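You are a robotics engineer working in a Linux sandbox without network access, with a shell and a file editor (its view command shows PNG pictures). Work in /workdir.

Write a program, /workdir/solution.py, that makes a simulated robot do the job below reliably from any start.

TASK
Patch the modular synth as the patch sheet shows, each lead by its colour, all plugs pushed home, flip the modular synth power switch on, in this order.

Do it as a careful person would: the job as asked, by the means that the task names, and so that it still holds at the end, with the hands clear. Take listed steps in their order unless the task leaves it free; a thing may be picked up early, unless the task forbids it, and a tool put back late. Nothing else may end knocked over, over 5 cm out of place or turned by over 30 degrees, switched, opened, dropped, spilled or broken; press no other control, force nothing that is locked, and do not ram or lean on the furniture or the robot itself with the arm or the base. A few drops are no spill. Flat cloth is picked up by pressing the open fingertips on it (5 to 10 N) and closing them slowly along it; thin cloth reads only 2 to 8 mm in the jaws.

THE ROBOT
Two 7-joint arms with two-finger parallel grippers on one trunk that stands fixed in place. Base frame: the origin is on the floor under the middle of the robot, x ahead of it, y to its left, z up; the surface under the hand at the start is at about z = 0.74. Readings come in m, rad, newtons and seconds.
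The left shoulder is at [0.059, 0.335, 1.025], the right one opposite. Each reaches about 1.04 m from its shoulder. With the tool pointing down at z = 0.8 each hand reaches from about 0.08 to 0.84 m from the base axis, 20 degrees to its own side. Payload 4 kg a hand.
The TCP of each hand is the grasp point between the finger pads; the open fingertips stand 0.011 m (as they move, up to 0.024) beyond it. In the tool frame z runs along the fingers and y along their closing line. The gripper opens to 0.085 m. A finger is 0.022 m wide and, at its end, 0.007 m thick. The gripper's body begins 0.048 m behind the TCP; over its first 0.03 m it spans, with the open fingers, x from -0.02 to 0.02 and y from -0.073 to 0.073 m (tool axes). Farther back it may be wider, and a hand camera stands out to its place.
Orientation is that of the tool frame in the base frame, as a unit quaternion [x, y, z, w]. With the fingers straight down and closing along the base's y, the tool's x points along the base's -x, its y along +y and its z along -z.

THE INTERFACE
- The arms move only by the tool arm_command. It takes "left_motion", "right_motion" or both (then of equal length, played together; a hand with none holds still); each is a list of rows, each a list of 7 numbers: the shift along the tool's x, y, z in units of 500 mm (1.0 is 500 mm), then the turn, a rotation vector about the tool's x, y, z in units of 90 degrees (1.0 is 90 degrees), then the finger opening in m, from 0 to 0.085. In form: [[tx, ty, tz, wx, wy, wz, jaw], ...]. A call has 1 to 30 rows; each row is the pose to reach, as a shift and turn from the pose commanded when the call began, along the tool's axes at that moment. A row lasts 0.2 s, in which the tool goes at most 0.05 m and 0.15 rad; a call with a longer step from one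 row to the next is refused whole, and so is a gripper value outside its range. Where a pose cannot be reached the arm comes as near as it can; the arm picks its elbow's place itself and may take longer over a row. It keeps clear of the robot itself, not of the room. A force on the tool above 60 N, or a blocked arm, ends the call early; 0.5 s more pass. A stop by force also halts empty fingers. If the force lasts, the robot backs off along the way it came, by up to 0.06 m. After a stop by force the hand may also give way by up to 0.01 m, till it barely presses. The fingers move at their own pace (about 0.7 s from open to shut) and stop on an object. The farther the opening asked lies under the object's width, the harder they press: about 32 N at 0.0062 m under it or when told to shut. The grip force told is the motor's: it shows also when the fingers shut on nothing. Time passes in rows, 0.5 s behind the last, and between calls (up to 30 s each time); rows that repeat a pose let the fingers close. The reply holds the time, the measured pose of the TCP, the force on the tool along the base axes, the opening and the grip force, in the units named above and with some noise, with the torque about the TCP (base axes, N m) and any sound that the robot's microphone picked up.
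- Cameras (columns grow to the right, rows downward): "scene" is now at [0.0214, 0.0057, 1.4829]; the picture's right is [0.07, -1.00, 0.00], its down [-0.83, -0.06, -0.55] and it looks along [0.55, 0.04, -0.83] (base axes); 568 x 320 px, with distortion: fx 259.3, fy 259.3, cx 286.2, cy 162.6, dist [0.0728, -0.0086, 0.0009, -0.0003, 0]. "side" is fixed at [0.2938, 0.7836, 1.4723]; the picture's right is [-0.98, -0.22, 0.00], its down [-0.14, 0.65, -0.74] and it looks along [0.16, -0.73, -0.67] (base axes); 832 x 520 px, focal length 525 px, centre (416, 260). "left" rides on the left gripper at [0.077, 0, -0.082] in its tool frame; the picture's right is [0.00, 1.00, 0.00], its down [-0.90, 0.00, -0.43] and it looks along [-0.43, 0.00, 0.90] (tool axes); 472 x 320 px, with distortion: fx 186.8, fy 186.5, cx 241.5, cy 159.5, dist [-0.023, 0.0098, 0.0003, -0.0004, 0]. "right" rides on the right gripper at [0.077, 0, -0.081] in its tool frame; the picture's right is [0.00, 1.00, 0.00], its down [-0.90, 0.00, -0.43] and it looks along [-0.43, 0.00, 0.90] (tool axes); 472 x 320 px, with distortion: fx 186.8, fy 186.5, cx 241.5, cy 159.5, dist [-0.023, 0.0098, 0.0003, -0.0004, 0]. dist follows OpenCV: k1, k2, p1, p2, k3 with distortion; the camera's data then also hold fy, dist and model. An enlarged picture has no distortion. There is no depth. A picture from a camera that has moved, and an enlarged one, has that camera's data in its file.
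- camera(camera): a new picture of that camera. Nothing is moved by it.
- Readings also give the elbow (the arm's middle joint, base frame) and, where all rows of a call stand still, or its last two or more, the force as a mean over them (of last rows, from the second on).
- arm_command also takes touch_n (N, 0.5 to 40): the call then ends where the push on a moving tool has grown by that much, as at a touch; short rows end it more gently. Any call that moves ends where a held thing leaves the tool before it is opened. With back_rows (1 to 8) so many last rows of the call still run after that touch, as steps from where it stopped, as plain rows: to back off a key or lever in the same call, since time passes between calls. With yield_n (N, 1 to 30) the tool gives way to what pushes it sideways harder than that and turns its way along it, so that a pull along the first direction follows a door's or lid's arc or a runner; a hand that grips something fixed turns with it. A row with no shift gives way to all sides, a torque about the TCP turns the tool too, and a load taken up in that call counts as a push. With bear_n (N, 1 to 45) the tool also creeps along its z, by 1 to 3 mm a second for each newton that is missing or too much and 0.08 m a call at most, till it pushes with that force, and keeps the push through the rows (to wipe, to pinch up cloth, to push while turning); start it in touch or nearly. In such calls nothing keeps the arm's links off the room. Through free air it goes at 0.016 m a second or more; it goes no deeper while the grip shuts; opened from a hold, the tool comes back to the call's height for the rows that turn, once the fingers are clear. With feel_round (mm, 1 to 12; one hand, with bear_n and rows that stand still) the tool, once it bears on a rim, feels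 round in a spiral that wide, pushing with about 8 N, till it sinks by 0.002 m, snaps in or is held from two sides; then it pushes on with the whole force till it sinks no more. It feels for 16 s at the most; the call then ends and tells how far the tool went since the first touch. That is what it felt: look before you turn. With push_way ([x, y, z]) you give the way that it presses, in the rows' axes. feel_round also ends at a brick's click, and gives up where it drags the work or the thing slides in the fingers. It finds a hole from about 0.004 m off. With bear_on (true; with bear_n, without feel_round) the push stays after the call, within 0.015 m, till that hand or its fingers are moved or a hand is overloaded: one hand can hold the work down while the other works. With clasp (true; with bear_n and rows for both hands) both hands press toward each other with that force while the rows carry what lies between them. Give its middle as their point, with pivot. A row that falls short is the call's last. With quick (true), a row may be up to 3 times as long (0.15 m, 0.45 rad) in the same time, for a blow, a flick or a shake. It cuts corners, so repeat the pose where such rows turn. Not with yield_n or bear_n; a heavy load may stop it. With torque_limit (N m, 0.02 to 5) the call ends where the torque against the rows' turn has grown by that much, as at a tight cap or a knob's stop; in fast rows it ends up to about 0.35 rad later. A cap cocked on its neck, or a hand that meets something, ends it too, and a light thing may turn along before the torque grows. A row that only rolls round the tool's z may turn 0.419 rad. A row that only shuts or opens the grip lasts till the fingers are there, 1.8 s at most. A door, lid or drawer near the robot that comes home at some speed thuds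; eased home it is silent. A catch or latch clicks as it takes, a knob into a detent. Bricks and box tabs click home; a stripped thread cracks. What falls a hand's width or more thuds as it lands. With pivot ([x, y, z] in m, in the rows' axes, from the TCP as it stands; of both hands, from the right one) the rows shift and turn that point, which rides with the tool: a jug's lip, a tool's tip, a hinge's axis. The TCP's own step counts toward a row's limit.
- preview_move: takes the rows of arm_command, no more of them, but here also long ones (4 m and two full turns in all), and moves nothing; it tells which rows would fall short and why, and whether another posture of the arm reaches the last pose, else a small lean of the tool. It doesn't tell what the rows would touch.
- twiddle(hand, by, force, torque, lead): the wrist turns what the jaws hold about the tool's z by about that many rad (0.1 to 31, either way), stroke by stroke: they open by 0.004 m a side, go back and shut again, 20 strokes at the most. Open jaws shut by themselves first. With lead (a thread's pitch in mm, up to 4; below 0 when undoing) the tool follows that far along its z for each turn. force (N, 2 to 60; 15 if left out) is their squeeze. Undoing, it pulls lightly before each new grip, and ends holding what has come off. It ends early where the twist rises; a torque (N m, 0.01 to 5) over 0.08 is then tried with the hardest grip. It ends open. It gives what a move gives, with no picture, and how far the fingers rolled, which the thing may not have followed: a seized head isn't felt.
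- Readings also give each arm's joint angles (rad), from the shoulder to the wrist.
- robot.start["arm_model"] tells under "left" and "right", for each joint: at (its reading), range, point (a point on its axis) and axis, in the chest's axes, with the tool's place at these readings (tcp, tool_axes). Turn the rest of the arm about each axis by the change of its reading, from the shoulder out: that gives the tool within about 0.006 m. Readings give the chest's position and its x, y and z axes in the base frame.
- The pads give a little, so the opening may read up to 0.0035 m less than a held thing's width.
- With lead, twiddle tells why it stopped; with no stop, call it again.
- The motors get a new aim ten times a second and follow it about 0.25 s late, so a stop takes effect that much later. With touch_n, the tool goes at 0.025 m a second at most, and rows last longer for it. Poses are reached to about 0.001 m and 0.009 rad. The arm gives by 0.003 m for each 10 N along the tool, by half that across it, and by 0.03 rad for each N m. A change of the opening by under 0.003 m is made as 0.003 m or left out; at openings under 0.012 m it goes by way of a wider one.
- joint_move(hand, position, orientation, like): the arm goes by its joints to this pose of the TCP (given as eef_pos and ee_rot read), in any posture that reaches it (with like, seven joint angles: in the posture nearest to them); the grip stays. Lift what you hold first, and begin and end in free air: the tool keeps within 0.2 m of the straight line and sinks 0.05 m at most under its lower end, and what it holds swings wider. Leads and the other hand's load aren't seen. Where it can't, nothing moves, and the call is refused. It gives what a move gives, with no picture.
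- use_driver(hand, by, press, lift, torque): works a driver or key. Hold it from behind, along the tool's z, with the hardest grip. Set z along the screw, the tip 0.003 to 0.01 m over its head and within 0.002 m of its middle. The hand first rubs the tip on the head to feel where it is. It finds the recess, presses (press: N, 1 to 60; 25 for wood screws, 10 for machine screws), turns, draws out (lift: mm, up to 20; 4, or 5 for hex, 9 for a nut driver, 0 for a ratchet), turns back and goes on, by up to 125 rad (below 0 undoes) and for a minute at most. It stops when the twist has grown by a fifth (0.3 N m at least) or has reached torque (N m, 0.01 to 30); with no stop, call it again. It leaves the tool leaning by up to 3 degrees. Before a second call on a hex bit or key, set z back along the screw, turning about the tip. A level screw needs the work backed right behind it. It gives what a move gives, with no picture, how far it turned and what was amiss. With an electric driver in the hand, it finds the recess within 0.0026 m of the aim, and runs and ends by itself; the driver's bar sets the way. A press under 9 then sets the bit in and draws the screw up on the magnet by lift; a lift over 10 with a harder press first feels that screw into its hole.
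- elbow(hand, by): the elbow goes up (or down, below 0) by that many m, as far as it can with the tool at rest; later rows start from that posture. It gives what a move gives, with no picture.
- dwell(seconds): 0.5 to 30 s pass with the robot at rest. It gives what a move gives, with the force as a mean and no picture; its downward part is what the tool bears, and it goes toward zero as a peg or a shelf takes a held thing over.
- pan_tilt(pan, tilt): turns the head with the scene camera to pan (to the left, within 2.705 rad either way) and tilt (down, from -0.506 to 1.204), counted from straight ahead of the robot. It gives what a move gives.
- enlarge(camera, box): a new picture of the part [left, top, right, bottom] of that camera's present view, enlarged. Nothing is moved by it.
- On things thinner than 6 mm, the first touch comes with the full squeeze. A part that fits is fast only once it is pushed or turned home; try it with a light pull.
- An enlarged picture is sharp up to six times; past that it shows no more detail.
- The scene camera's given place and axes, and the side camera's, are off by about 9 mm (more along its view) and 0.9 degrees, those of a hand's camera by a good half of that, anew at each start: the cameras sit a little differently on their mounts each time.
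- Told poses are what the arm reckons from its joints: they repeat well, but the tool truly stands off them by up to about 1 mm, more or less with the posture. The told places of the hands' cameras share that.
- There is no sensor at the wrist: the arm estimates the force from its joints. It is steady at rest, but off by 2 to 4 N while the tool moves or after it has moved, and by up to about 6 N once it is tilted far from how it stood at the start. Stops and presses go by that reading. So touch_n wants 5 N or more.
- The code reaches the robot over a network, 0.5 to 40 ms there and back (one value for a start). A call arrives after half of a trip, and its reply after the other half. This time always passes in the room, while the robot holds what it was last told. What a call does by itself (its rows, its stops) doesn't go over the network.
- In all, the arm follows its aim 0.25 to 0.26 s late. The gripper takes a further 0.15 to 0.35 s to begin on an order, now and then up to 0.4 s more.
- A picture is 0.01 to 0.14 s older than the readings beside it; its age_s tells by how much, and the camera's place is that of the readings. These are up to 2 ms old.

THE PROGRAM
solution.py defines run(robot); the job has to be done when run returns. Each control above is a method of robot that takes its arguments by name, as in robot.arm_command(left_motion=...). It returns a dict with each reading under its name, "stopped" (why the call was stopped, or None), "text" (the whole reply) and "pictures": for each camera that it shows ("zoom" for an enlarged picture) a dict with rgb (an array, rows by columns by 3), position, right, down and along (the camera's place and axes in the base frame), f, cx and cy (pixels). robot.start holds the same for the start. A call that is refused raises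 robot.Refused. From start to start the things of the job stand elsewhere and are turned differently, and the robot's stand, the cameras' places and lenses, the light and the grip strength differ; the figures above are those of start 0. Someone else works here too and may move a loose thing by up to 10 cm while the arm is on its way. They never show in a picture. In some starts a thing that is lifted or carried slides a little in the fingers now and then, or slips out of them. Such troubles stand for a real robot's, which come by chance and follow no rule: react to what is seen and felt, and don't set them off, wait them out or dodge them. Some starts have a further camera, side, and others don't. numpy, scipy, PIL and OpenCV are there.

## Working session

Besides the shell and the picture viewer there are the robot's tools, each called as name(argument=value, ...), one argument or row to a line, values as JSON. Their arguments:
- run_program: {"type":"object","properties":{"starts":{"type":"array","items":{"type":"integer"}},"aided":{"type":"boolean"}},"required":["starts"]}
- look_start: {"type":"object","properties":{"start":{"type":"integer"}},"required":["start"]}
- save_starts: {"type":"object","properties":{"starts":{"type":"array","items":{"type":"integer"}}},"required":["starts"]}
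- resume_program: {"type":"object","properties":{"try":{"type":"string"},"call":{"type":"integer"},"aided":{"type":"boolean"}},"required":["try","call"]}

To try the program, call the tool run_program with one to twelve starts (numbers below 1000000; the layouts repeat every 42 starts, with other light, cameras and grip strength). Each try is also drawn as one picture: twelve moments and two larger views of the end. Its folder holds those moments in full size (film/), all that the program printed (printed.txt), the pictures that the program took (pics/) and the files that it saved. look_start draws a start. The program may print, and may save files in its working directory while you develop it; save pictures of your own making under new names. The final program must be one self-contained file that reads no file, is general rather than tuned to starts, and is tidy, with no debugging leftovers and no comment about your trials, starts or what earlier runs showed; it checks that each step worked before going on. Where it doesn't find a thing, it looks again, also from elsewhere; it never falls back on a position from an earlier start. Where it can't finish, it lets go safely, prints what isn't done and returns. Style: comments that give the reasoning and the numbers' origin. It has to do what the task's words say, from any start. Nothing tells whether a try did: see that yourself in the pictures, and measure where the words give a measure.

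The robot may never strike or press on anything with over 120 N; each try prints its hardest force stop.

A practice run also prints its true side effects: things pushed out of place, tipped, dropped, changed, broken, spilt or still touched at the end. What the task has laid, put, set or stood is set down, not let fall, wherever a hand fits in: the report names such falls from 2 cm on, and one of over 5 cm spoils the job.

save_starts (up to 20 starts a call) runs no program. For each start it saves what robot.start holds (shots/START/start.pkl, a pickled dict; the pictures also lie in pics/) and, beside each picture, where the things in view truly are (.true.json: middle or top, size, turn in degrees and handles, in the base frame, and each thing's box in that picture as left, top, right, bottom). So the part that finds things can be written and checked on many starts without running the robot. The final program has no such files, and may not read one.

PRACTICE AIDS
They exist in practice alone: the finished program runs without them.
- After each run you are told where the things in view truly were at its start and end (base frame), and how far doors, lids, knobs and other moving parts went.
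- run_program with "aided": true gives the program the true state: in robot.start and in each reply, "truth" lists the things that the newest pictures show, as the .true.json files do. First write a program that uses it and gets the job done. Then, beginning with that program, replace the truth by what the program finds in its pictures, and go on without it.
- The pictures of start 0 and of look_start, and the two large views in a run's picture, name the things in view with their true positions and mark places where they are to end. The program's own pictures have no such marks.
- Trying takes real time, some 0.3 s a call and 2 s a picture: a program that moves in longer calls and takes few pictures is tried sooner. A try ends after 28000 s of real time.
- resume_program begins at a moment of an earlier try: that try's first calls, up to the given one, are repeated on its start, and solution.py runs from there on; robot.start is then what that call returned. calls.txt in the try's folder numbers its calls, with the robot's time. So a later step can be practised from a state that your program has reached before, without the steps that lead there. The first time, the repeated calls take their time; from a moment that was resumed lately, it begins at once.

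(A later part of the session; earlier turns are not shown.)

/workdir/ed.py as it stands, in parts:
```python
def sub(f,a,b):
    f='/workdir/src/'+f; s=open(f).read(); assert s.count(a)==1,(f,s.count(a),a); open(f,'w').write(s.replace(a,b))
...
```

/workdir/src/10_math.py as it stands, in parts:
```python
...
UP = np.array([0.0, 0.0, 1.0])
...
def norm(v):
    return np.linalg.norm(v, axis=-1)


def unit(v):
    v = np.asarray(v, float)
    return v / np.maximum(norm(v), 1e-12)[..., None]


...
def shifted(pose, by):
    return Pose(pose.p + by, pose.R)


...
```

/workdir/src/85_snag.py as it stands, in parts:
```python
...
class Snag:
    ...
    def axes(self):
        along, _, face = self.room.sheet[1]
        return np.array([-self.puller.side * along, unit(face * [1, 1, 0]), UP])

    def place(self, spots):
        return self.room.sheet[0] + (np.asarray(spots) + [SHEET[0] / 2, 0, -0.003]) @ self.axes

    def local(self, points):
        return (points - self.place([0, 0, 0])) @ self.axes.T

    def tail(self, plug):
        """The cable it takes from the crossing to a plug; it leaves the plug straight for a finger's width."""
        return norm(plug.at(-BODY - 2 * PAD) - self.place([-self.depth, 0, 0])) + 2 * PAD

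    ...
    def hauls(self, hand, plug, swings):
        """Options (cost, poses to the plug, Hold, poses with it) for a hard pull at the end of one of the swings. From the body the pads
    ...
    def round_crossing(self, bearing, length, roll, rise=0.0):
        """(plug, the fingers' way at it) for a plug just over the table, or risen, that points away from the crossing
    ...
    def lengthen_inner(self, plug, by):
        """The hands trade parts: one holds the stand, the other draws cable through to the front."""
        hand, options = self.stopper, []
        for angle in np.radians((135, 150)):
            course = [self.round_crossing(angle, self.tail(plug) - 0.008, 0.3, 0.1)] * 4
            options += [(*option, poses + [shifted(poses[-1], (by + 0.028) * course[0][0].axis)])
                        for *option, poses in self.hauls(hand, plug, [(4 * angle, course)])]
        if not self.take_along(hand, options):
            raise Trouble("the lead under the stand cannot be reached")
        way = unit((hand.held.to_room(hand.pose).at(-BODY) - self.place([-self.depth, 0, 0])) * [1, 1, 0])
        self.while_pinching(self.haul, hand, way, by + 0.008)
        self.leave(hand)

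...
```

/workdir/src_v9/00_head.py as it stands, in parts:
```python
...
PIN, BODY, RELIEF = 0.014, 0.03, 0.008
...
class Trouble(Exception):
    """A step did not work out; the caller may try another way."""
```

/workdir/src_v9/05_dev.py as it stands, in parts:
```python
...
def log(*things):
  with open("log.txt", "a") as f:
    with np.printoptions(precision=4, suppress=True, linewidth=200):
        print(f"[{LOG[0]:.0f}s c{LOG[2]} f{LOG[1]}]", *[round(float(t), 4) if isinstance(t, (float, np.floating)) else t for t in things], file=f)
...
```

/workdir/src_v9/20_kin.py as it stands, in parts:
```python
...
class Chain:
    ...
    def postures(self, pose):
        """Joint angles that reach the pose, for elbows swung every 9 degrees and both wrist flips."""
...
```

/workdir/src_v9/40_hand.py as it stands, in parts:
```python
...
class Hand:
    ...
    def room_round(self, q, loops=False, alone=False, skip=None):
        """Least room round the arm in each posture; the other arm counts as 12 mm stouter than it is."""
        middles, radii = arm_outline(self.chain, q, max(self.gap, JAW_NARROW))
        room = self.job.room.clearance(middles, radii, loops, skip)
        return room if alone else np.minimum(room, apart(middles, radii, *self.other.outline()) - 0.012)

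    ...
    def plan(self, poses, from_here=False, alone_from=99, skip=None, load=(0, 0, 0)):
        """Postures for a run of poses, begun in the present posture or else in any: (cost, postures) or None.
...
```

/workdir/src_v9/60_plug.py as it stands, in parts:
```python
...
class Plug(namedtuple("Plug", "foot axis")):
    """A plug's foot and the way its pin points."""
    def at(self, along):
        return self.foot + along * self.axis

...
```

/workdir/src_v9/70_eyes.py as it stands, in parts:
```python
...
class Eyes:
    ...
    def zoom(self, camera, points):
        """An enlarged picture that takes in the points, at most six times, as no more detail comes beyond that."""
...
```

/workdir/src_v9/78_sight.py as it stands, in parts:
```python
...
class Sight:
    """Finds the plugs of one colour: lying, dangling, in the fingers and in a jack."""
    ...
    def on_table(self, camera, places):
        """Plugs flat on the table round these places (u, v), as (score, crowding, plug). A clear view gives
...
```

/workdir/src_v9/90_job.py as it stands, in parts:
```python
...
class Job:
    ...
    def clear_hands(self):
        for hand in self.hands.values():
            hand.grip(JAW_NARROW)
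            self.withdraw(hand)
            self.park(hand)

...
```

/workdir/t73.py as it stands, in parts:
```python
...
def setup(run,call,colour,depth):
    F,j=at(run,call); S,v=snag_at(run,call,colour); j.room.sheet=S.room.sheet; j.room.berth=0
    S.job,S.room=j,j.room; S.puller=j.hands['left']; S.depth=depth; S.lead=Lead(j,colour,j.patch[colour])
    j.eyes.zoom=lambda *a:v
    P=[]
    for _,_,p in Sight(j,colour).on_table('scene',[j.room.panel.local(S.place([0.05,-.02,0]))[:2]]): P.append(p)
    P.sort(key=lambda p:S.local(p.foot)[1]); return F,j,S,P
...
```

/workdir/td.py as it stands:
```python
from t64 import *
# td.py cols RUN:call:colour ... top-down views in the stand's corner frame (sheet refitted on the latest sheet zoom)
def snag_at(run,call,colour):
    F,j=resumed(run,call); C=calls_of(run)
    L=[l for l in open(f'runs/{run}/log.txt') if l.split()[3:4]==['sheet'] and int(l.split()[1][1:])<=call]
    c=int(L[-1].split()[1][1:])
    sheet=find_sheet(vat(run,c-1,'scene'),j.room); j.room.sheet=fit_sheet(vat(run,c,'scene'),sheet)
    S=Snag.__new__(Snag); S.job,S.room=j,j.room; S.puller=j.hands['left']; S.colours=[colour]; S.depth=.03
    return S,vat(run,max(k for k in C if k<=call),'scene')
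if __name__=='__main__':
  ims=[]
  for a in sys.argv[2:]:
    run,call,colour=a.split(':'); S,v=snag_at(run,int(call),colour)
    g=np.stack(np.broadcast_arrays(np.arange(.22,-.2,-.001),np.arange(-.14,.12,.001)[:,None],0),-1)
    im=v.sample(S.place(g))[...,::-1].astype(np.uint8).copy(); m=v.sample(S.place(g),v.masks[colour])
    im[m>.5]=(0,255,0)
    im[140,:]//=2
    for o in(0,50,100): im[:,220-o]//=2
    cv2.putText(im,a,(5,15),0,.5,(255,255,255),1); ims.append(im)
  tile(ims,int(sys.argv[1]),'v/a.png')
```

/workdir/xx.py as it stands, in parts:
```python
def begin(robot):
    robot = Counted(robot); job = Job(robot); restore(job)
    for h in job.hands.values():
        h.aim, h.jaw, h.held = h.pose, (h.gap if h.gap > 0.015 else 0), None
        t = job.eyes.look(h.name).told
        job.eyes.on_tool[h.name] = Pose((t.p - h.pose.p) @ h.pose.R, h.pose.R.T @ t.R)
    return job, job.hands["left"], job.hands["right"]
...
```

```bash
cd /workdir && cat t73.py t88.py t70.py | head -90; grep -n "def lengthen_inner" -A16 src_v9/85_snag.py; grep -v "push\|emerging" runs/064_start107/log.txt | head -30 | cut -c1-170
```

```text
from t70 import *
from td import snag_at
def setup(run,call,colour,depth):
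    F,j=at(run,call); S,v=snag_at(run,call,colour); j.room.sheet=S.room.sheet; j.room.berth=0
    S.job,S.room=j,j.room; S.puller=j.hands['left']; S.depth=depth; S.lead=Lead(j,colour,j.patch[colour])
    j.eyes.zoom=lambda *a:v
    P=[]
    for _,_,p in Sight(j,colour).on_table('scene',[j.room.panel.local(S.place([0.05,-.02,0]))[:2]]): P.append(p)
    P.sort(key=lambda p:S.local(p.foot)[1]); return F,j,S,P
if __name__=='__main__':
  for a in (('056_start3',75,'pink',.032),('056_start23',139,'pink',.088)):
    F,j,S,P=setup(*a); print(a,'corner',S.place([0,0,0]).round(3),S.axes[0].round(2))
    for p in P:
        G=S.grips(S.puller,p,True); print(' plug',S.local(p.at(-BODY)).round(3),(p.axis@S.axes.T).round(2),len(G))
        for c,come,h in sorted(G,key=lambda g:g[0])[:12]: print('    ',round(c,1),(come[1].R[:,2]@S.axes.T).round(2),(come[1].R[:,0]@S.axes.T).round(2),h.skew,h.grip.foot.round(3),round(min((s[0] for s in S.beside(S.stops(),come[1])),default=99),1))
from t73 import *
import time
for a in (('060_start80',101,'purple',.04),('060_start80',160,'purple',.04),('060_start3',112,'pink',.032),('060_start3',165,'pink',.032)):
    t=time.time()
    F,j,S,P=setup(*a); j.clear_hands(); j.room.berth=-.008; j.troubles=1
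    def ta(hand,options,lightly=False,load=(0,0,0)):
        ok=[(cost, come + [shifted(come[1], 0.012 * UP)] + poses, hold) for cost, come, hold, poses in options if len(hand.chain.postures(poses[-1]))]
        print(a,S.local(P[0].at(-BODY)).round(3),len(options),len(ok)); n=0
        for o in sorted(ok,key=lambda o:o[0])[:40]:
            p=hand.plan(o[1],alone_from=0,skip='sheet',load=load); g=o[2].grip
            if p and n<6: n+=1; print('  ',round(o[0],1),p and round(p[0],1),'z',(o[1][-1].R[:,2]@S.axes.T).round(2),g.foot.round(3),g.axis.round(2),o[2].skew)
        raise Trouble()
    S.take_along=ta
    try: S.lengthen_outer(P[0],.08)
    except Trouble: print(time.time()-t)
from t64 import *
import dev
dev.checkpoint=lambda *a:None
def at(run,call):
    F,j=resumed(run,call); st=state(run,call); j.home=st['home']; j.eyes.mounts=st['mounts']
    for n,(aim,jaw,held) in st['hands'].items():
        h=j.hands[n]; h.aim,h.jaw,h.held=Pose(*aim),jaw,held and Plug(*held)
    return F,j
if __name__=='__main__':
  for run,call,c in(('056_start19',545,'blue'),('056_start199',619,'red'),('056_start199',335,'blue'),('056_start199',462,'purple'),('056_start199',886,'orange')):
    F,j=at(run,call); L=Lead(j,c,j.patch[c]); print(run,c,state(run,call)['call'],[h.held is not None for h in j.hands.values()])
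    hand=j.hands['left']; w=hand.other
    if w.held is not None or hand.held is None: continue
    _,_,(_,poses,ahead)=hand.best_plan(L.insertions(hand,hand.held),from_here=True,alone_from=0)
    course=hand.plan(poses[:2],from_here=True,alone_from=0)[1]
    posts=L.watch_posts(w,ahead); print(ahead,len(posts),w.q.round(2))
    j.withdraw(w); j.park(w); hand.trace(course)
    for cost,post in sorted(posts,key=lambda p:p[0])[:8]:
        p=w.plan(post); print(round(cost,1),j.room.panel.local(post[1].p).round(3),p and (round(p[0],1),p[1][-1].round(2),w.way_to(p[1][0]) is not None))
332:    def lengthen_inner(self, plug, by):
333-        """The hands trade parts: one holds the stand, the other draws cable through to the front."""
334-        hand, options = self.stopper, []
335-        for (cost, come, hold), angle in itertools.product(self.grips(hand, plug, True), np.radians((135, 150))):
336-            course = [self.round_crossing(angle, self.tail(plug) + more, 0.3, 0.1) for more in (-0.008,) * 4 + (by + 0.02,)]
337-            options.append((cost + 4 * angle, come, hold, [pose_for(on_way, hold.grip, ahead) for on_way, ahead in course]))
338-        if not self.take_along(hand, options):
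339-            raise Trouble("the lead under the stand cannot be reached")
340-        way = unit(hand.held.to_room(hand.pose).axis * [1, 1, 0])
341-        self.while_pinching(self.haul, hand, way, by + 0.008)
342-        self.leave(hand)
343-
344-    def draw_out(self, plugs):
345-        """The tool leans outwards, away from the stopper; where it cannot reach so, also towards the robot.
346-        Tells whether the strands lay so that it could be tried."""
347-        hand, (out, front, _), stops, options = self.puller, self.axes, self.stops(), []
348-        for (skew, away, ends), lean, side in itertools.product(self.lines_across(plugs), (0.9, 0.7, 1.05), (1, -1)):
[76s c36 f0] calibrated [0.5105 0.0499 0.8013] -0.0523 0.8301 1.0 {'left': array([ -2.2911,   0.0451,  11.8146,  -3.905 ,   0.0972, -13.2614]), 'right': array([  1.121 , 
[80s c42 f0] sheet [ 0.0154 -0.0035 -0.0078] 0.0024
[80s c44 f0] crossing ['pink'] 0.087 0.008
[80s c46 f0] crossing ['pink'] 0.087 0.008
[80s c48 f0] plugs ['pink'] [ 0.1154 -0.0797  0.0026] [-0.1626  0.038   0.0026] 0.087 0.2177 0.085
[80s c48 f0] TROUBLE the lead under the stand cannot be reached
[88s c51 f0] synth ['scene'] [ 0.0074 -0.0453  0.0065] -0.0002 1.0
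[90s c55 f0] sheet [-0.0176 -0.0059  0.0108] -0.0001
[90s c56 f0] crossing ['pink'] 0.086 0.01
[90s c58 f0] plugs ['pink'] [ 0.1156 -0.0796  0.0026] [-0.1626  0.0379  0.0026] 0.086 0.2169 0.0858
[90s c58 f0] TROUBLE the lead under the stand cannot be reached
[99s c61 f0] synth ['scene'] [-0.0065  0.0018  0.0063] -0.0 1.0
[101s c65 f0] sheet [0.0111 0.0145 0.0044] -0.0073
[101s c66 f0] crossing ['pink'] 0.087 0.008
[101s c68 f0] plugs ['pink'] [ 0.1156 -0.0795  0.0026] [-0.1627  0.038   0.0026] 0.087 0.2178 0.0851
[101s c68 f0] TROUBLE the lead under the stand cannot be reached
[110s c71 f0] synth ['scene'] [-0.0006 -0.0028  0.0051] 0.0 1.0
[112s c75 f0] sheet [-0.0211  0.0008  0.0093] 0.004
[112s c76 f0] crossing ['pink'] 0.086 0.01
[112s c78 f0] plugs ['pink'] [ 0.1157 -0.0795  0.0026] [-0.1626  0.0379  0.0026] 0.086 0.2169 0.0859
[112s c78 f0] TROUBLE the lead under the stand cannot be reached
[121s c81 f0] synth ['scene'] [-0.0025  0.0011  0.0052] -0.0 1.0
[124s c85 f0] sheet [ 0.0175  0.0016 -0.0057] -0.0007
[124s c86 f0] crossing ['pink'] 0.087 0.009
[124s c88 f0] plugs ['pink'] [ 0.1156 -0.0795  0.0026] [-0.1626  0.0379  0.0026] 0.087 0.2179 0.085
[124s c88 f0] TROUBLE the lead under the stand cannot be reached
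[133s c91 f0] synth ['scene'] [-0.0024 -0.003   0.0045] -0.0 1.0
[135s c95 f0] sheet [-0.0181 -0.0134  0.004 ] 0.0027
[135s c96 f0] crossing ['pink'] 0.087 0.009
[135s c98 f0] plugs ['pink'] [ 0.1155 -0.0796  0.0026] [-0.1627  0.038   0.0026] 0.087 0.2178 0.0851
```

```bash
cd /workdir && export OMP_NUM_THREADS=1; ls runs/064_start107/state* | head -4; cat > t92.py <<'E'
from t73 import *
import time
for a in (('064_start107',48,'pink',.087),('064_start149',48,'pink',.087)):
    t=time.time()
    F,j,S,P=setup(*a); j.clear_hands(); j.room.berth=-.008; j.troubles=0
    S.depth=a[3]
    inner=None
    out,front,_=S.axes
    import re
    l=[l for l in open(f'runs/{a[0]}/log.txt') if ' plugs ' in l][0]; print(l)
    v=[float(x) for x in re.findall(r'-?\d+\.\d+',l)]
    print([S.local(p.at(-BODY)).round(3) for p in P])
    vv=j.eyes.zoom()
    Q=[p for _,_,p in Sight(j,'pink').on_table('scene',[j.room.panel.local(S.place([-.14,.04,0]))[:2]])]
    print([(S.local(p.at(-BODY)).round(3),(p.axis@S.axes.T).round(2)) for p in Q])
    inner=Plug(S.place(v[3:6])+BODY*unit(-out+0.1*front),unit(-out+.1*front))
    if Q: inner=min(Q,key=lambda p:norm(p.foot-inner.foot)) if min(norm(p.foot-inner.foot) for p in Q)<.03 else inner
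    def ta(hand,options,lightly=False,load=(0,0,0)):
        ok=[(cost, come + [shifted(come[1], 0.012 * UP)] + poses, hold) for cost, come, hold, poses in options if len(hand.chain.postures(poses[-1]))]
        print(a,len(options),len(ok)); n=0
        for i,o in enumerate(sorted(ok,key=lambda o:o[0])):
            p=hand.plan(o[1],alone_from=0,skip='sheet',load=load); g=o[2].grip
            p2=hand.plan(o[1][:-1],alone_from=0,skip='sheet',load=load)
            if (p or p2) and n<10: n+=1; print('  ',i,round(o[0],1),p and round(p[0],1),p2 and round(p2[0],1),'z',(o[1][-1].R[:,2]@S.axes.T).round(2),g.foot.round(3),g.axis.round(2),o[2].skew)
        raise Trouble()
    S.take_along=ta
    try: S.lengthen_inner(inner,.07)
    except Trouble: print(time.time()-t)
E
python3 t92.py
```

```text
runs/064_start107/state0038_prepared.pkl
runs/064_start107/state0046_snag.pkl
runs/064_start107/state0056_snag.pkl
runs/064_start107/state0066_snag.pkl
[80s c48 f0] plugs ['pink'] [ 0.1154 -0.0797  0.0026] [-0.1626  0.038   0.0026] 0.087 0.2177 0.085

[array([-0.163,  0.038,  0.003])]
[(array([-0.163,  0.038,  0.003]), array([-0.95,  0.3 , -0.  ]))]
('064_start107', 48, 'pink', 0.087) 92 92
   2 10.4 None 1.5 z [ 0.31 -0.55 -0.78] [-0.043  0.     0.004] [-0.91  0.   -0.42] 0
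   4 10.5 None 1.3 z [ 0.37 -0.46 -0.81] [0.043 0.    0.004] [ 0.91  0.   -0.42] 0
   6 11.5 None 1.3 z [ 0.37 -0.46 -0.81] [-0.043  0.     0.004] [-0.91  0.   -0.42] 0
   7 11.5 None 1.6 z [ 0.67 -0.54 -0.5 ] [-0.036  0.    -0.013] [-0.64  0.   -0.77] 0
   11 13.9 None 2.0 z [ 0.31 -0.55 -0.78] [-0.043  0.     0.004] [-0.91  0.   -0.42] -0.3
   12 13.9 None 1.3 z [ 0.31 -0.55 -0.78] [-0.043  0.     0.004] [-0.91  0.   -0.42] 0.3
   14 14.0 None 1.9 z [ 0.37 -0.46 -0.81] [0.043 0.    0.004] [ 0.91  0.   -0.42] -0.3
   15 14.0 None 0.9 z [ 0.37 -0.46 -0.81] [0.043 0.    0.004] [ 0.91  0.   -0.42] 0.3
   19 15.0 None 1.9 z [ 0.37 -0.46 -0.81] [-0.043  0.     0.004] [-0.91  0.   -0.42] -0.3
   20 15.0 None 1.2 z [ 0.37 -0.46 -0.81] [-0.043  0.     0.004] [-0.91  0.   -0.42] 0.3
13.13271713256836
[77s c48 f0] plugs ['pink'] [ 0.1164 -0.08    0.0027] [-0.1625  0.0379  0.0027] 0.088 0.2197 0.084

[array([-0.162,  0.038,  0.003])]
[(array([-0.162,  0.038,  0.003]), array([-0.95,  0.32, -0.  ]))]
('064_start149', 48, 'pink', 0.087) 92 92
   2 10.4 None 1.5 z [ 0.31 -0.55 -0.78] [-0.043  0.     0.004] [-0.91  0.   -0.42] 0
   4 10.5 None 1.3 z [ 0.37 -0.46 -0.81] [0.043 0.    0.004] [ 0.91  0.   -0.42] 0
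   6 11.5 None 1.3 z [ 0.37 -0.46 -0.81] [-0.043  0.     0.004] [-0.91  0.   -0.42] 0
   7 11.5 None 1.5 z [ 0.67 -0.54 -0.5 ] [-0.036  0.    -0.013] [-0.64  0.   -0.77] 0
   11 13.9 None 1.9 z [ 0.31 -0.55 -0.78] [-0.043  0.     0.004] [-0.91  0.   -0.42] -0.3
   12 13.9 None 1.3 z [ 0.31 -0.55 -0.78] [-0.043  0.     0.004] [-0.91  0.   -0.42] 0.3
   14 14.0 None 1.8 z [ 0.37 -0.46 -0.81] [0.043 0.    0.004] [ 0.91  0.   -0.42] -0.3
   15 14.0 None 0.9 z [ 0.37 -0.46 -0.81] [0.043 0.    0.004] [ 0.91  0.   -0.42] 0.3
   19 15.0 None 1.8 z [ 0.37 -0.46 -0.81] [-0.043  0.     0.004] [-0.91  0.   -0.42] -0.3
   20 15.0 None 1.2 z [ 0.37 -0.46 -0.81] [-0.043  0.     0.004] [-0.91  0.   -0.42] 0.3
13.226383686065674
```

```bash
cd /workdir && export OMP_NUM_THREADS=1; cp -r src src_v10; cat ed.py; python3 - <<'E'
from ed import *
sub('85_snag.py','''            course = [self.round_crossing(angle, self.tail(plug) - 0.008, 0.3, 0.1)] * 4
            options += [(*option, poses + [shifted(poses[-1], (by + 0.028) * course[0][0].axis)])
                        for *option, poses in self.hauls(hand, plug, [(4 * angle, course)])]
''','''            begin, end = (self.round_crossing(angle, self.tail(plug) + more, 0.3, 0.1) for more in (-0.008, by + 0.02))
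            options += [(*option, poses + [shifted(poses[-1], end[0].foot - begin[0].foot)])
                        for *option, poses in self.hauls(hand, plug, [(4 * angle, [begin] * 4)])]
''')
E
python3 t92.py | cut -c1-150 | head -14; grep -v "push\|emerging\|synth\|align" runs/064_start129/log.txt | cut -c1-170 | head -150 | grep -v "lying\|sheet\|gap"
```

```text
def sub(f,a,b):
    f='/workdir/src/'+f; s=open(f).read(); assert s.count(a)==1,(f,s.count(a),a); open(f,'w').write(s.replace(a,b))
def between_(f,a,b,new):
    f='/workdir/src/'+f; s=open(f).read(); i=s.index(a); j=s.index(b,i) if b else len(s); open(f,'w').write(s[:i]+new+s[j:])
[80s c48 f0] plugs ['pink'] [ 0.1154 -0.0797  0.0026] [-0.1626  0.038   0.0026] 0.087 0.2177 0.085

[array([-0.163,  0.038,  0.003])]
[(array([-0.163,  0.038,  0.003]), array([-0.95,  0.3 , -0.  ]))]
('064_start107', 48, 'pink', 0.087) 92 92
   2 10.4 None 1.5 z [ 0.31 -0.55 -0.78] [-0.043  0.     0.004] [-0.91  0.   -0.42] 0
   4 10.5 None 1.3 z [ 0.37 -0.46 -0.81] [0.043 0.    0.004] [ 0.91  0.   -0.42] 0
   6 11.5 None 1.3 z [ 0.37 -0.46 -0.81] [-0.043  0.     0.004] [-0.91  0.   -0.42] 0
   7 11.5 None 1.6 z [ 0.67 -0.54 -0.5 ] [-0.036  0.    -0.013] [-0.64  0.   -0.77] 0
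   11 13.9 None 2.0 z [ 0.31 -0.55 -0.78] [-0.043  0.     0.004] [-0.91  0.   -0.42] -0.3
   12 13.9 None 1.3 z [ 0.31 -0.55 -0.78] [-0.043  0.     0.004] [-0.91  0.   -0.42] 0.3
   14 14.0 None 1.9 z [ 0.37 -0.46 -0.81] [0.043 0.    0.004] [ 0.91  0.   -0.42] -0.3
   15 14.0 None 0.9 z [ 0.37 -0.46 -0.81] [0.043 0.    0.004] [ 0.91  0.   -0.42] 0.3
   19 15.0 None 1.9 z [ 0.37 -0.46 -0.81] [-0.043  0.     0.004] [-0.91  0.   -0.42] -0.3
[73s c36 f0] calibrated [ 0.4987 -0.0313  0.8019] 0.0189 0.8402 1.0 {'left': array([-0.8841,  0.1307, -9.8812,  9.692 , -0.3358, -7.4356]), 'right': array([  5.5713,   3.
[77s c44 f0] crossing ['pink'] 0.033 0.016
[77s c47 f0] take left 8.3428 Plug(foot=array([0.019 , 0.    , 0.0199]), axis=array([1., 0., 0.])) [ 0.2815 -0.0899 -0.9553] 0 0.022 [ 0.2934 -0.035  -0.9553]
[90s c56 f0] touch [-0.0003  0.      0.0021] True [0.4 1.2 1.2]
[98s c65 f0] tow 0.0443
[99s c68 f0] tow 0.0167
[100s c71 f0] tow -0.0005
[113s c81 f0] crossing ['pink'] 0.038 0.011
[113s c83 f0] plugs ['pink'] [ 0.024  -0.0357  0.0029] [-0.268   0.0157  0.0029] 0.038 0.0748 0.2306
[113s c84 f0] crowding 0.1345
[113s c84 f0] take left 10.5307 Plug(foot=array([0.019 , 0.    , 0.0199]), axis=array([1., 0., 0.])) [ 0.2948 -0.0199 -0.9553] 0 0.022 [-0.  0. -1.]
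[132s c94 f0] touch [0.0005 0.0001 0.0024] True [0.  1.1 1.4]
[162s c112 f0] crossing ['pink'] 0.037 0.0
[162s c113 f0] plugs ['pink'] [ 0.0238 -0.0339  0.0029] [0.1324 0.0232 0.0029] 0.037 0.0735 0.1739
[162s c113 f0] take left 18.0489 Plug(foot=array([ 0.0363,  0.    , -0.0129]), axis=array([ 0.6428,  0.    , -0.766 ])) [ 0.     -0.0003 -1.    ] 0 0.022 [ 0.3297 -0.7486
[182s c123 f0] touch [ 0.0003 -0.0002 -0.0025] False [-1.8  1.3  4.2]
[191s c132 f0] TROUBLE the stand's edge cannot be reached
[204s c144 f0] crossing ['pink'] 0.039 0
[204s c145 f0] plugs ['pink'] [ 0.016  -0.0444  0.0029] [ 0.1199 -0.0008  0.0028] 0.039 0.0747 0.1631
[204s c145 f0] take left 26.845 Plug(foot=array([0.0126, 0.    , 0.0154]), axis=array([ 0.6428,  0.    , -0.766 ])) [ 0.      0.0001 -1.    ] 0 0.022 [ 0.228  -0.7412 -0.
[217s c153 f0] touch [-0.005  -0.0013  0.027 ] False [-1.1  0.9  0. ]
[224s c159 f0] TROUBLE another plug lay under a finger
[242s c172 f0] crossing ['pink'] 0.039 0
[242s c173 f0] plugs ['pink'] [ 0.0161 -0.0444  0.0029] [ 0.12   -0.001   0.0028] 0.039 0.0747 0.1632
[242s c173 f0] take left 35.4915 Plug(foot=array([0.0126, 0.    , 0.0154]), axis=array([ 0.6428,  0.    , -0.766 ])) [ 0.      0.0003 -1.    ] 0 0.022 [ 0.228  -0.7412 -0
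[256s c182 f0] touch [-0.0057 -0.0023  0.0274] False [-0.1  0.8  0.6]
[263s c188 f0] TROUBLE another plug lay under a finger
[277s c201 f0] crossing ['pink'] 0.039 0
[277s c202 f0] plugs ['pink'] [ 0.0161 -0.0444  0.0029] [ 0.1199 -0.0008  0.0028] 0.039 0.0747 0.163
[277s c202 f0] take left 43.6341 Plug(foot=array([-0.0126,  0.    ,  0.0154]), axis=array([-0.6428,  0.    , -0.766 ])) [ 0.      0.0001 -1.    ] 0 0.022 [ 0.228  -0.7412
[298s c213 f0] touch [-0.0044  0.0001  0.0385] False [-1.1  0.9 -0.1]
[304s c219 f0] TROUBLE another plug lay under a finger
[325s c233 f0] crossing ['pink'] 0.039 0
[325s c234 f0] plugs ['pink'] [ 0.0162 -0.0443  0.0029] [ 0.1199 -0.0008  0.0029] 0.039 0.0747 0.1631
[325s c234 f0] take left 52.9143 Plug(foot=array([0.0126, 0.    , 0.0154]), axis=array([ 0.6428,  0.    , -0.766 ])) [ 0.      0.0003 -1.    ] 0 0.022 [ 0.3842 -0.7221 -0
[350s c245 f0] touch [-0.0056 -0.0008  0.0278] False [-1.4  1.6  0.1]
[356s c251 f0] TROUBLE another plug lay under a finger
[371s c264 f0] crossing ['pink'] 0.039 0
[371s c265 f0] plugs ['pink'] [ 0.0161 -0.0444  0.0029] [ 0.1201 -0.0009  0.0028] 0.039 0.0747 0.1634
[371s c265 f0] take left 60.5152 Plug(foot=array([0.0126, 0.    , 0.0154]), axis=array([ 0.6428,  0.    , -0.766 ])) [-0.     -0.0001 -1.    ] 0 0.022 [ 0.228  -0.7412 -0
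[385s c274 f0] touch [-0.0058 -0.0016  0.0267] False [-0.4  1.3  0.7]
[392s c280 f0] TROUBLE another plug lay under a finger
[406s c293 f0] crossing ['pink'] 0.039 0
[406s c294 f0] plugs ['pink'] [ 0.0162 -0.0444  0.0029] [ 0.1199 -0.0009  0.0029] 0.039 0.0748 0.1631
[406s c294 f0] take left 69.4581 Plug(foot=array([0.0126, 0.    , 0.0154]), axis=array([ 0.6428,  0.    , -0.766 ])) [ 0.      0.0003 -1.    ] 0 0.022 [ 0.3842 -0.7221 -0
[420s c303 f0] touch [-0.0052 -0.0017  0.0272] False [0.6 1.9 0.8]
[427s c309 f0] TROUBLE another plug lay under a finger
[441s c322 f0] crossing ['pink'] 0.039 0
[441s c323 f0] plugs ['pink'] [ 0.0161 -0.0444  0.0029] [ 0.1201 -0.001   0.0029] 0.039 0.0747 0.1634
[441s c323 f0] take left 77.543 Plug(foot=array([0.0126, 0.    , 0.0154]), axis=array([ 0.6428,  0.    , -0.766 ])) [ 0.      0.0003 -1.    ] -0.3 0.0286 [ 0.228  -0.7412
[456s c331 f0] touch [ 0.0004  0.0003 -0.0027] False [0.  0.5 4.4]
[463s c340 f0] stop right 7.3263 [ 0.183  -0.683  -0.7071]
[481s c348 f0] pull 0.0058 4.7 0.0111 [4.8354 0.6319 2.    ]
[483s c349 f0] pull 0.0086 9.0 0.0111 [8.9092 0.1592 2.9   ]
[484s c350 f0] pull 0.0106 13.6 0.0111 [13.336   0.0407  3.7   ]
[486s c351 f0] pull 0.0132 18.3 0.0111 [18.852  -0.2311  2.5   ]
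[487s c352 f0] pull 0.0201 19.4 0.0111 [20.9189 -1.3301  1.6   ]
[489s c353 f0] pull 0.0235 24.2 0.0111 [24.3708 -1.9172  1.6   ]
[490s c354 f0] STOPPED stopped in row 3 (left hand): the held thing left the tool; the commanded pose is now the measured one
[502s c361 f0] TROUBLE the plug slipped from the left hand
[515s c373 f0] crossing ['pink'] 0.039 0.0
[515s c374 f0] plugs ['pink'] [ 0.029  -0.016   0.0029] [0.1251 0.0224 0.0029] 0.039 0.0724 0.1699
[515s c374 f0] take left 80.4176 Plug(foot=array([0.0126, 0.    , 0.0154]), axis=array([ 0.6428,  0.    , -0.766 ])) [ 0.0002 -0.0006 -1.    ] 0 0.022 [ 0.0291 -0.7655 -0
[530s c383 f0] touch [ 0.0005 -0.0002  0.0006] False [-0.4 -0.1 10. ]
[536s c392 f0] stop right 2.8016 [ 0.     -0.5736 -0.8192]
[554s c401 f0] pull 0.0058 3.6 0.0117 [5.2018 1.0868 0.7   ]
[556s c402 f0] pull 0.0089 8.9 0.0111 [11.1435  0.2519  0.7   ]
[558s c403 f0] pull 0.0106 14.3 0.0111 [15.8133 -1.0102  0.9   ]
[560s c404 f0] pull 0.0124 18.6 0.0111 [20.231  -3.3476  0.7   ]
[561s c405 f0] STOPPED stopped in row 4 (left hand): the held thing left the tool; the commanded pose is now the measured one
[573s c411 f0] TROUBLE the plug slipped from the left hand
[586s c423 f0] crossing ['pink'] 0.041 0
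[586s c424 f0] plugs ['pink'] [ 0.0275 -0.0183  0.0028] [0.1299 0.0229 0.0028] 0.041 0.0724 0.1762
[586s c424 f0] take left 88.8714 Plug(foot=array([0.0126, 0.    , 0.0154]), axis=array([ 0.6428,  0.    , -0.766 ])) [ 0.0001 -0.0005 -1.    ] 0 0.022 [ 0.0491 -0.7645 -0
[600s c433 f0] touch [ 0.0017 -0.      0.0006] False [-2.6  2.1  9.8]
[606s c442 f0] stop right 3.472 [-0.     -0.5736 -0.8192]
[619s c449 f0] pull 0.0101 3.2 0.0036 [5.3265 2.0122 0.2   ]
[620s c450 f0] pull 0.0133 9.0 0.0036 [ 9.673   0.7441 -0.5   ]
[622s c451 f0] pull 0.0286 4.7 0.0036 [7.528 1.83  0.5  ]
[623s c452 f0] pull 0.0341 9.1 0.0036 [10.4389 -0.1005  0.    ]
[625s c453 f0] pull 0.0447 11.3 0.0036 [10.498 -0.923 -1.   ]
[626s c454 f0] STOPPED stopped in row 4 (left hand): the held thing left the tool; the commanded pose is now the measured one
[636s c460 f0] TROUBLE the plug slipped from the left hand
[647s c471 f0] crossing ['pink'] 0.04 0
[647s c472 f0] plugs ['pink'] [ 0.0526 -0.0071  0.0028] [0.1182 0.0435 0.0028] 0.04 0.0966 0.1672
[647s c472 f0] take left 14.2623 Plug(foot=array([ 0.0363,  0.    , -0.0129]), axis=array([ 0.6428,  0.    , -0.766 ])) [-0.0003  0.0005 -1.    ] -0.3 0.0286 [ 0.4057 -0.
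[663s c480 f0] touch [ 0.0006 -0.0002 -0.0019] False [-1.2  1.9  6.6]
[671s c489 f0] TROUBLE the stand's edge cannot be reached
[686s c502 f0] crossing ['pink'] 0.039 0.0
[686s c503 f0] plugs ['pink'] [ 0.0465 -0.0299  0.0029] [0.1243 0.0597 0.0029] 0.039 0.095 0.1755
[686s c503 f0] take left 10.4027 Plug(foot=array([ 0.0363,  0.    , -0.0129]), axis=array([ 0.6428,  0.    , -0.766 ])) [ 0.0004 -0.0008 -1.    ] 0 0.022 [ 0.2669 -0.7281
[700s c511 f0] touch [ 0.0003 -0.     -0.0022] True [0.2 0.7 1.6]
```

```bash
cd /workdir && export OMP_NUM_THREADS=1; cat > t93.py <<'E'
from t73 import *
a=('064_start107',48,'pink',.087)
F,j,S,P=setup(*a); j.clear_hands(); j.room.berth=-.008; j.troubles=0
S.depth=a[3]; inner=P[0]
print('corner in panel',j.room.panel.local(S.place([0,0,0])).round(3),'plug',j.room.panel.local(inner.foot).round(3))
def ta(hand,options,lightly=False,load=(0,0,0)):
    ok=[(cost, come + [shifted(come[1], 0.012 * UP)] + poses, hold) for cost, come, hold, poses in options if len(hand.chain.postures(poses[-1]))]
    n=0
    for i,o in enumerate(sorted(ok,key=lambda o:o[0])):
        p=hand.plan(o[1],alone_from=0,skip='sheet',load=load); g=o[2].grip
        e=o[1][-1]; q=hand.chain.postures(e)
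        if i<8 or p: print(i,round(o[0],1),p and round(p[0],1),g.foot.round(3),g.axis.round(2),j.room.panel.local(o[1][-2].p).round(3),j.room.panel.local(e.p).round(3),len(q),hand.room_round(q,alone=True,skip='sheet').max().round(4))
    raise Trouble()
S.take_along=ta
try: S.lengthen_inner(inner,.07)
except Trouble: pass
try: S.lengthen_inner(inner,.045)
except Trouble: pass
E
python3 t93.py | cut -c1-150 | head -40; grep -h "plugs\|take \|pull\|pinch" runs/060_start23/log.txt | head -22 | cut -c1-200
```

```text
corner in panel [-0.144  0.212 -0.059] plug [ 0.052  0.194 -0.056]
0 9.4 None [0.043 0.    0.004] [ 0.91  0.   -0.42] [-0.001  0.178 -0.027] [ 0.078  0.12  -0.02 ] 73 -0.0199
1 10.2 None [ 0.036  0.    -0.013] [ 0.64  0.   -0.77] [ 0.002  0.177 -0.031] [ 0.081  0.119 -0.024] 66 -0.0409
2 10.4 None [-0.043  0.     0.004] [-0.91  0.   -0.42] [-0.001  0.178 -0.027] [ 0.078  0.12  -0.02 ] 73 -0.0199
3 10.4 None [-0.036  0.    -0.013] [-0.64  0.   -0.77] [ 0.002  0.177 -0.031] [ 0.081  0.119 -0.024] 66 -0.0385
4 10.5 None [0.043 0.    0.004] [ 0.91  0.   -0.42] [ 0.008  0.194 -0.028] [ 0.099  0.158 -0.023] 76 -0.0008
5 11.3 None [ 0.036  0.    -0.013] [ 0.64  0.   -0.77] [ 0.012  0.193 -0.031] [ 0.103  0.158 -0.026] 73 -0.0302
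6 11.5 None [-0.043  0.     0.004] [-0.91  0.   -0.42] [ 0.008  0.194 -0.028] [ 0.099  0.158 -0.023] 76 -0.0008
7 11.5 None [-0.036  0.    -0.013] [-0.64  0.   -0.77] [ 0.012  0.193 -0.031] [ 0.103  0.158 -0.026] 73 -0.0168
35 16.5 0.9 [0.044 0.    0.02 ] [1. 0. 0.] [ 0.001  0.197 -0.029] [ 0.093  0.161 -0.024] 56 0.0095
40 17.5 1.1 [-0.044  0.     0.02 ] [-1.  0.  0.] [ 0.001  0.197 -0.029] [ 0.093  0.161 -0.024] 56 0.0095
0 9.4 None [0.043 0.    0.004] [ 0.91  0.   -0.42] [-0.001  0.178 -0.027] [ 0.058  0.135 -0.022] 71 -0.0155
1 10.2 None [ 0.036  0.    -0.013] [ 0.64  0.   -0.77] [ 0.002  0.177 -0.031] [ 0.061  0.134 -0.026] 66 -0.0392
2 10.4 None [-0.043  0.     0.004] [-0.91  0.   -0.42] [-0.001  0.178 -0.027] [ 0.058  0.135 -0.022] 71 -0.0155
3 10.4 None [-0.036  0.    -0.013] [-0.64  0.   -0.77] [ 0.002  0.177 -0.031] [ 0.061  0.134 -0.026] 66 -0.0402
4 10.5 1.5 [0.043 0.    0.004] [ 0.91  0.   -0.42] [ 0.008  0.194 -0.028] [ 0.076  0.167 -0.024] 74 0.0064
5 11.3 None [ 0.036  0.    -0.013] [ 0.64  0.   -0.77] [ 0.012  0.193 -0.031] [ 0.08   0.167 -0.027] 72 -0.0314
6 11.5 1.5 [-0.043  0.     0.004] [-0.91  0.   -0.42] [ 0.008  0.194 -0.028] [ 0.076  0.167 -0.024] 74 0.0066
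7 11.5 None [-0.036  0.    -0.013] [-0.64  0.   -0.77] [ 0.012  0.193 -0.031] [ 0.08   0.167 -0.027] 72 -0.0153
14 14.0 2.1 [0.043 0.    0.004] [ 0.91  0.   -0.42] [ 0.008  0.194 -0.028] [ 0.076  0.167 -0.024] 74 0.0064
15 14.0 1.1 [0.043 0.    0.004] [ 0.91  0.   -0.42] [ 0.008  0.194 -0.028] [ 0.076  0.167 -0.024] 74 0.0064
19 15.0 2.1 [-0.043  0.     0.004] [-0.91  0.   -0.42] [ 0.008  0.194 -0.028] [ 0.076  0.167 -0.024] 74 0.0066
20 15.0 1.3 [-0.043  0.     0.004] [-0.91  0.   -0.42] [ 0.008  0.194 -0.028] [ 0.076  0.167 -0.024] 74 0.0066
24 15.2 0.9 [0.043 0.    0.004] [ 0.91  0.   -0.42] [ 0.008  0.194 -0.028] [ 0.076  0.167 -0.024] 74 0.0064
25 15.4 1.0 [0.044 0.    0.02 ] [1. 0. 0.] [-0.006  0.182 -0.028] [ 0.052  0.139 -0.023] 62 0.0027
28 16.2 1.4 [-0.043  0.     0.004] [-0.91  0.   -0.42] [ 0.008  0.194 -0.028] [ 0.076  0.167 -0.024] 74 0.0066
32 16.4 1.2 [-0.044  0.     0.02 ] [-1.  0.  0.] [-0.006  0.182 -0.028] [ 0.052  0.139 -0.023] 62 0.0027
35 16.5 0.9 [0.044 0.    0.02 ] [1. 0. 0.] [ 0.001  0.197 -0.029] [ 0.069  0.17  -0.025] 57 0.0169
36 16.5 0.9 [0.043 0.    0.004] [ 0.91  0.   -0.42] [ 0.008  0.194 -0.028] [ 0.076  0.167 -0.024] 74 0.0064
40 17.5 1.1 [-0.044  0.     0.02 ] [-1.  0.  0.] [ 0.001  0.197 -0.029] [ 0.069  0.17  -0.025] 57 0.0169
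41 17.5 1.0 [-0.043  0.     0.004] [-0.91  0.   -0.42] [ 0.008  0.194 -0.028] [ 0.076  0.167 -0.024] 74 0.0066
83 26.5 0.7 [0.019 0.    0.02 ] [1. 0. 0.] [ 0.025  0.189 -0.032] [ 0.093  0.162 -0.029] 56 0.0081
88 27.5 1.0 [-0.019  0.     0.02 ] [-1.  0.  0.] [ 0.025  0.189 -0.032] [ 0.093  0.162 -0.029] 56 0.0081
[78s c48 f0] plugs ['pink'] [ 0.1159 -0.08    0.0027] [-0.1627  0.0381  0.0027] 0.087 0.2183 0.0851
[78s c48 f0] take right 17.4045 Plug(foot=array([0.044 , 0.    , 0.0199]), axis=array([1., 0., 0.])) [ 0.2874 -0.0689 -0.9553] 0 0.022 [ 0.2943  0.0269 -0.9553]
[120s c73 f0] pinch 0.0043 [-1.2  4.1  0.4] [ 0.0432 -0.9531 -0.2995]
[121s c74 f0] pull 0.0013 9.4 0.0032 [-3.3763  5.4846  1.    ]
[122s c75 f0] pull 0.0028 15.2 0.0032 [-9.3793  9.4725  1.3   ]
[124s c76 f0] pull 0.0071 20.1 0.0032 [-13.2797  10.8858   2.2   ]
[126s c77 f0] pull 0.015 22.5 0.0032 [-15.8636  11.1914   2.8   ]
[127s c78 f0] pull 0.0227 21.6 0.0032 [-18.0138  13.1678   2.7   ]
[129s c79 f0] pull 0.072 1.8 0.0032 [ 0.1756 -0.3149  0.8   ]
[158s c105 f0] plugs ['pink'] [ 0.075  -0.0956  0.0027] [-0.1724  0.0691  0.0027] 0.075 0.1789 0.1196
[158s c105 f0] take right 11.7751 Plug(foot=array([0.044 , 0.    , 0.0199]), axis=array([1., 0., 0.])) [-0. -0. -1.] 0 0.022 [ 0.2926  0.0417 -0.9553]
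[192s c127 f0] pinch 0.0032 [-1.7  1.9  1.3] [ 0.0393 -0.9532 -0.2997]
[194s c128 f0] pull 0.0097 3.1 0.0022 [0.1072 2.814  0.3   ]
[196s c129 f0] pull 0.0107 12.0 0.0022 [-5.6981  5.2775  0.7   ]
[197s c130 f0] pull 0.0141 16.0 0.0022 [-10.5283   7.4977   1.3   ]
[199s c131 f0] pull 0.0202 18.0 0.0022 [-13.2372   9.7117   2.1   ]
[200s c132 f0] pull 0.0281 20.1 0.0022 [-15.9337  11.3176   2.1   ]
[202s c133 f0] pull 0.0372 21.2 0.0022 [-17.3169  12.2267   2.8   ]
[203s c134 f0] pull 0.0462 23.7 0.0022 [-17.1335  12.0989   4.    ]
[233s c160 f0] plugs ['pink'] [ 0.0379 -0.0963  0.0026] [-0.2075  0.0739  0.0026] 0.059 0.1368 0.1666
[233s c161 f0] take left 9.8533 Plug(foot=array([0.0163, 0.    , 0.0321]), axis=array([0.9063, 0.    , 0.4226])) [ 0.0003  0.0005 -1.    ] -0.3 0.0286 [ 0.1609  0.4604 -0.873 ]
[283s c196 f0] plugs ['pink'] [ 0.0314 -0.1004  0.0026] [ 0.0925 -0.0002  0.0026] 0.054 0.1343 0.1478
```

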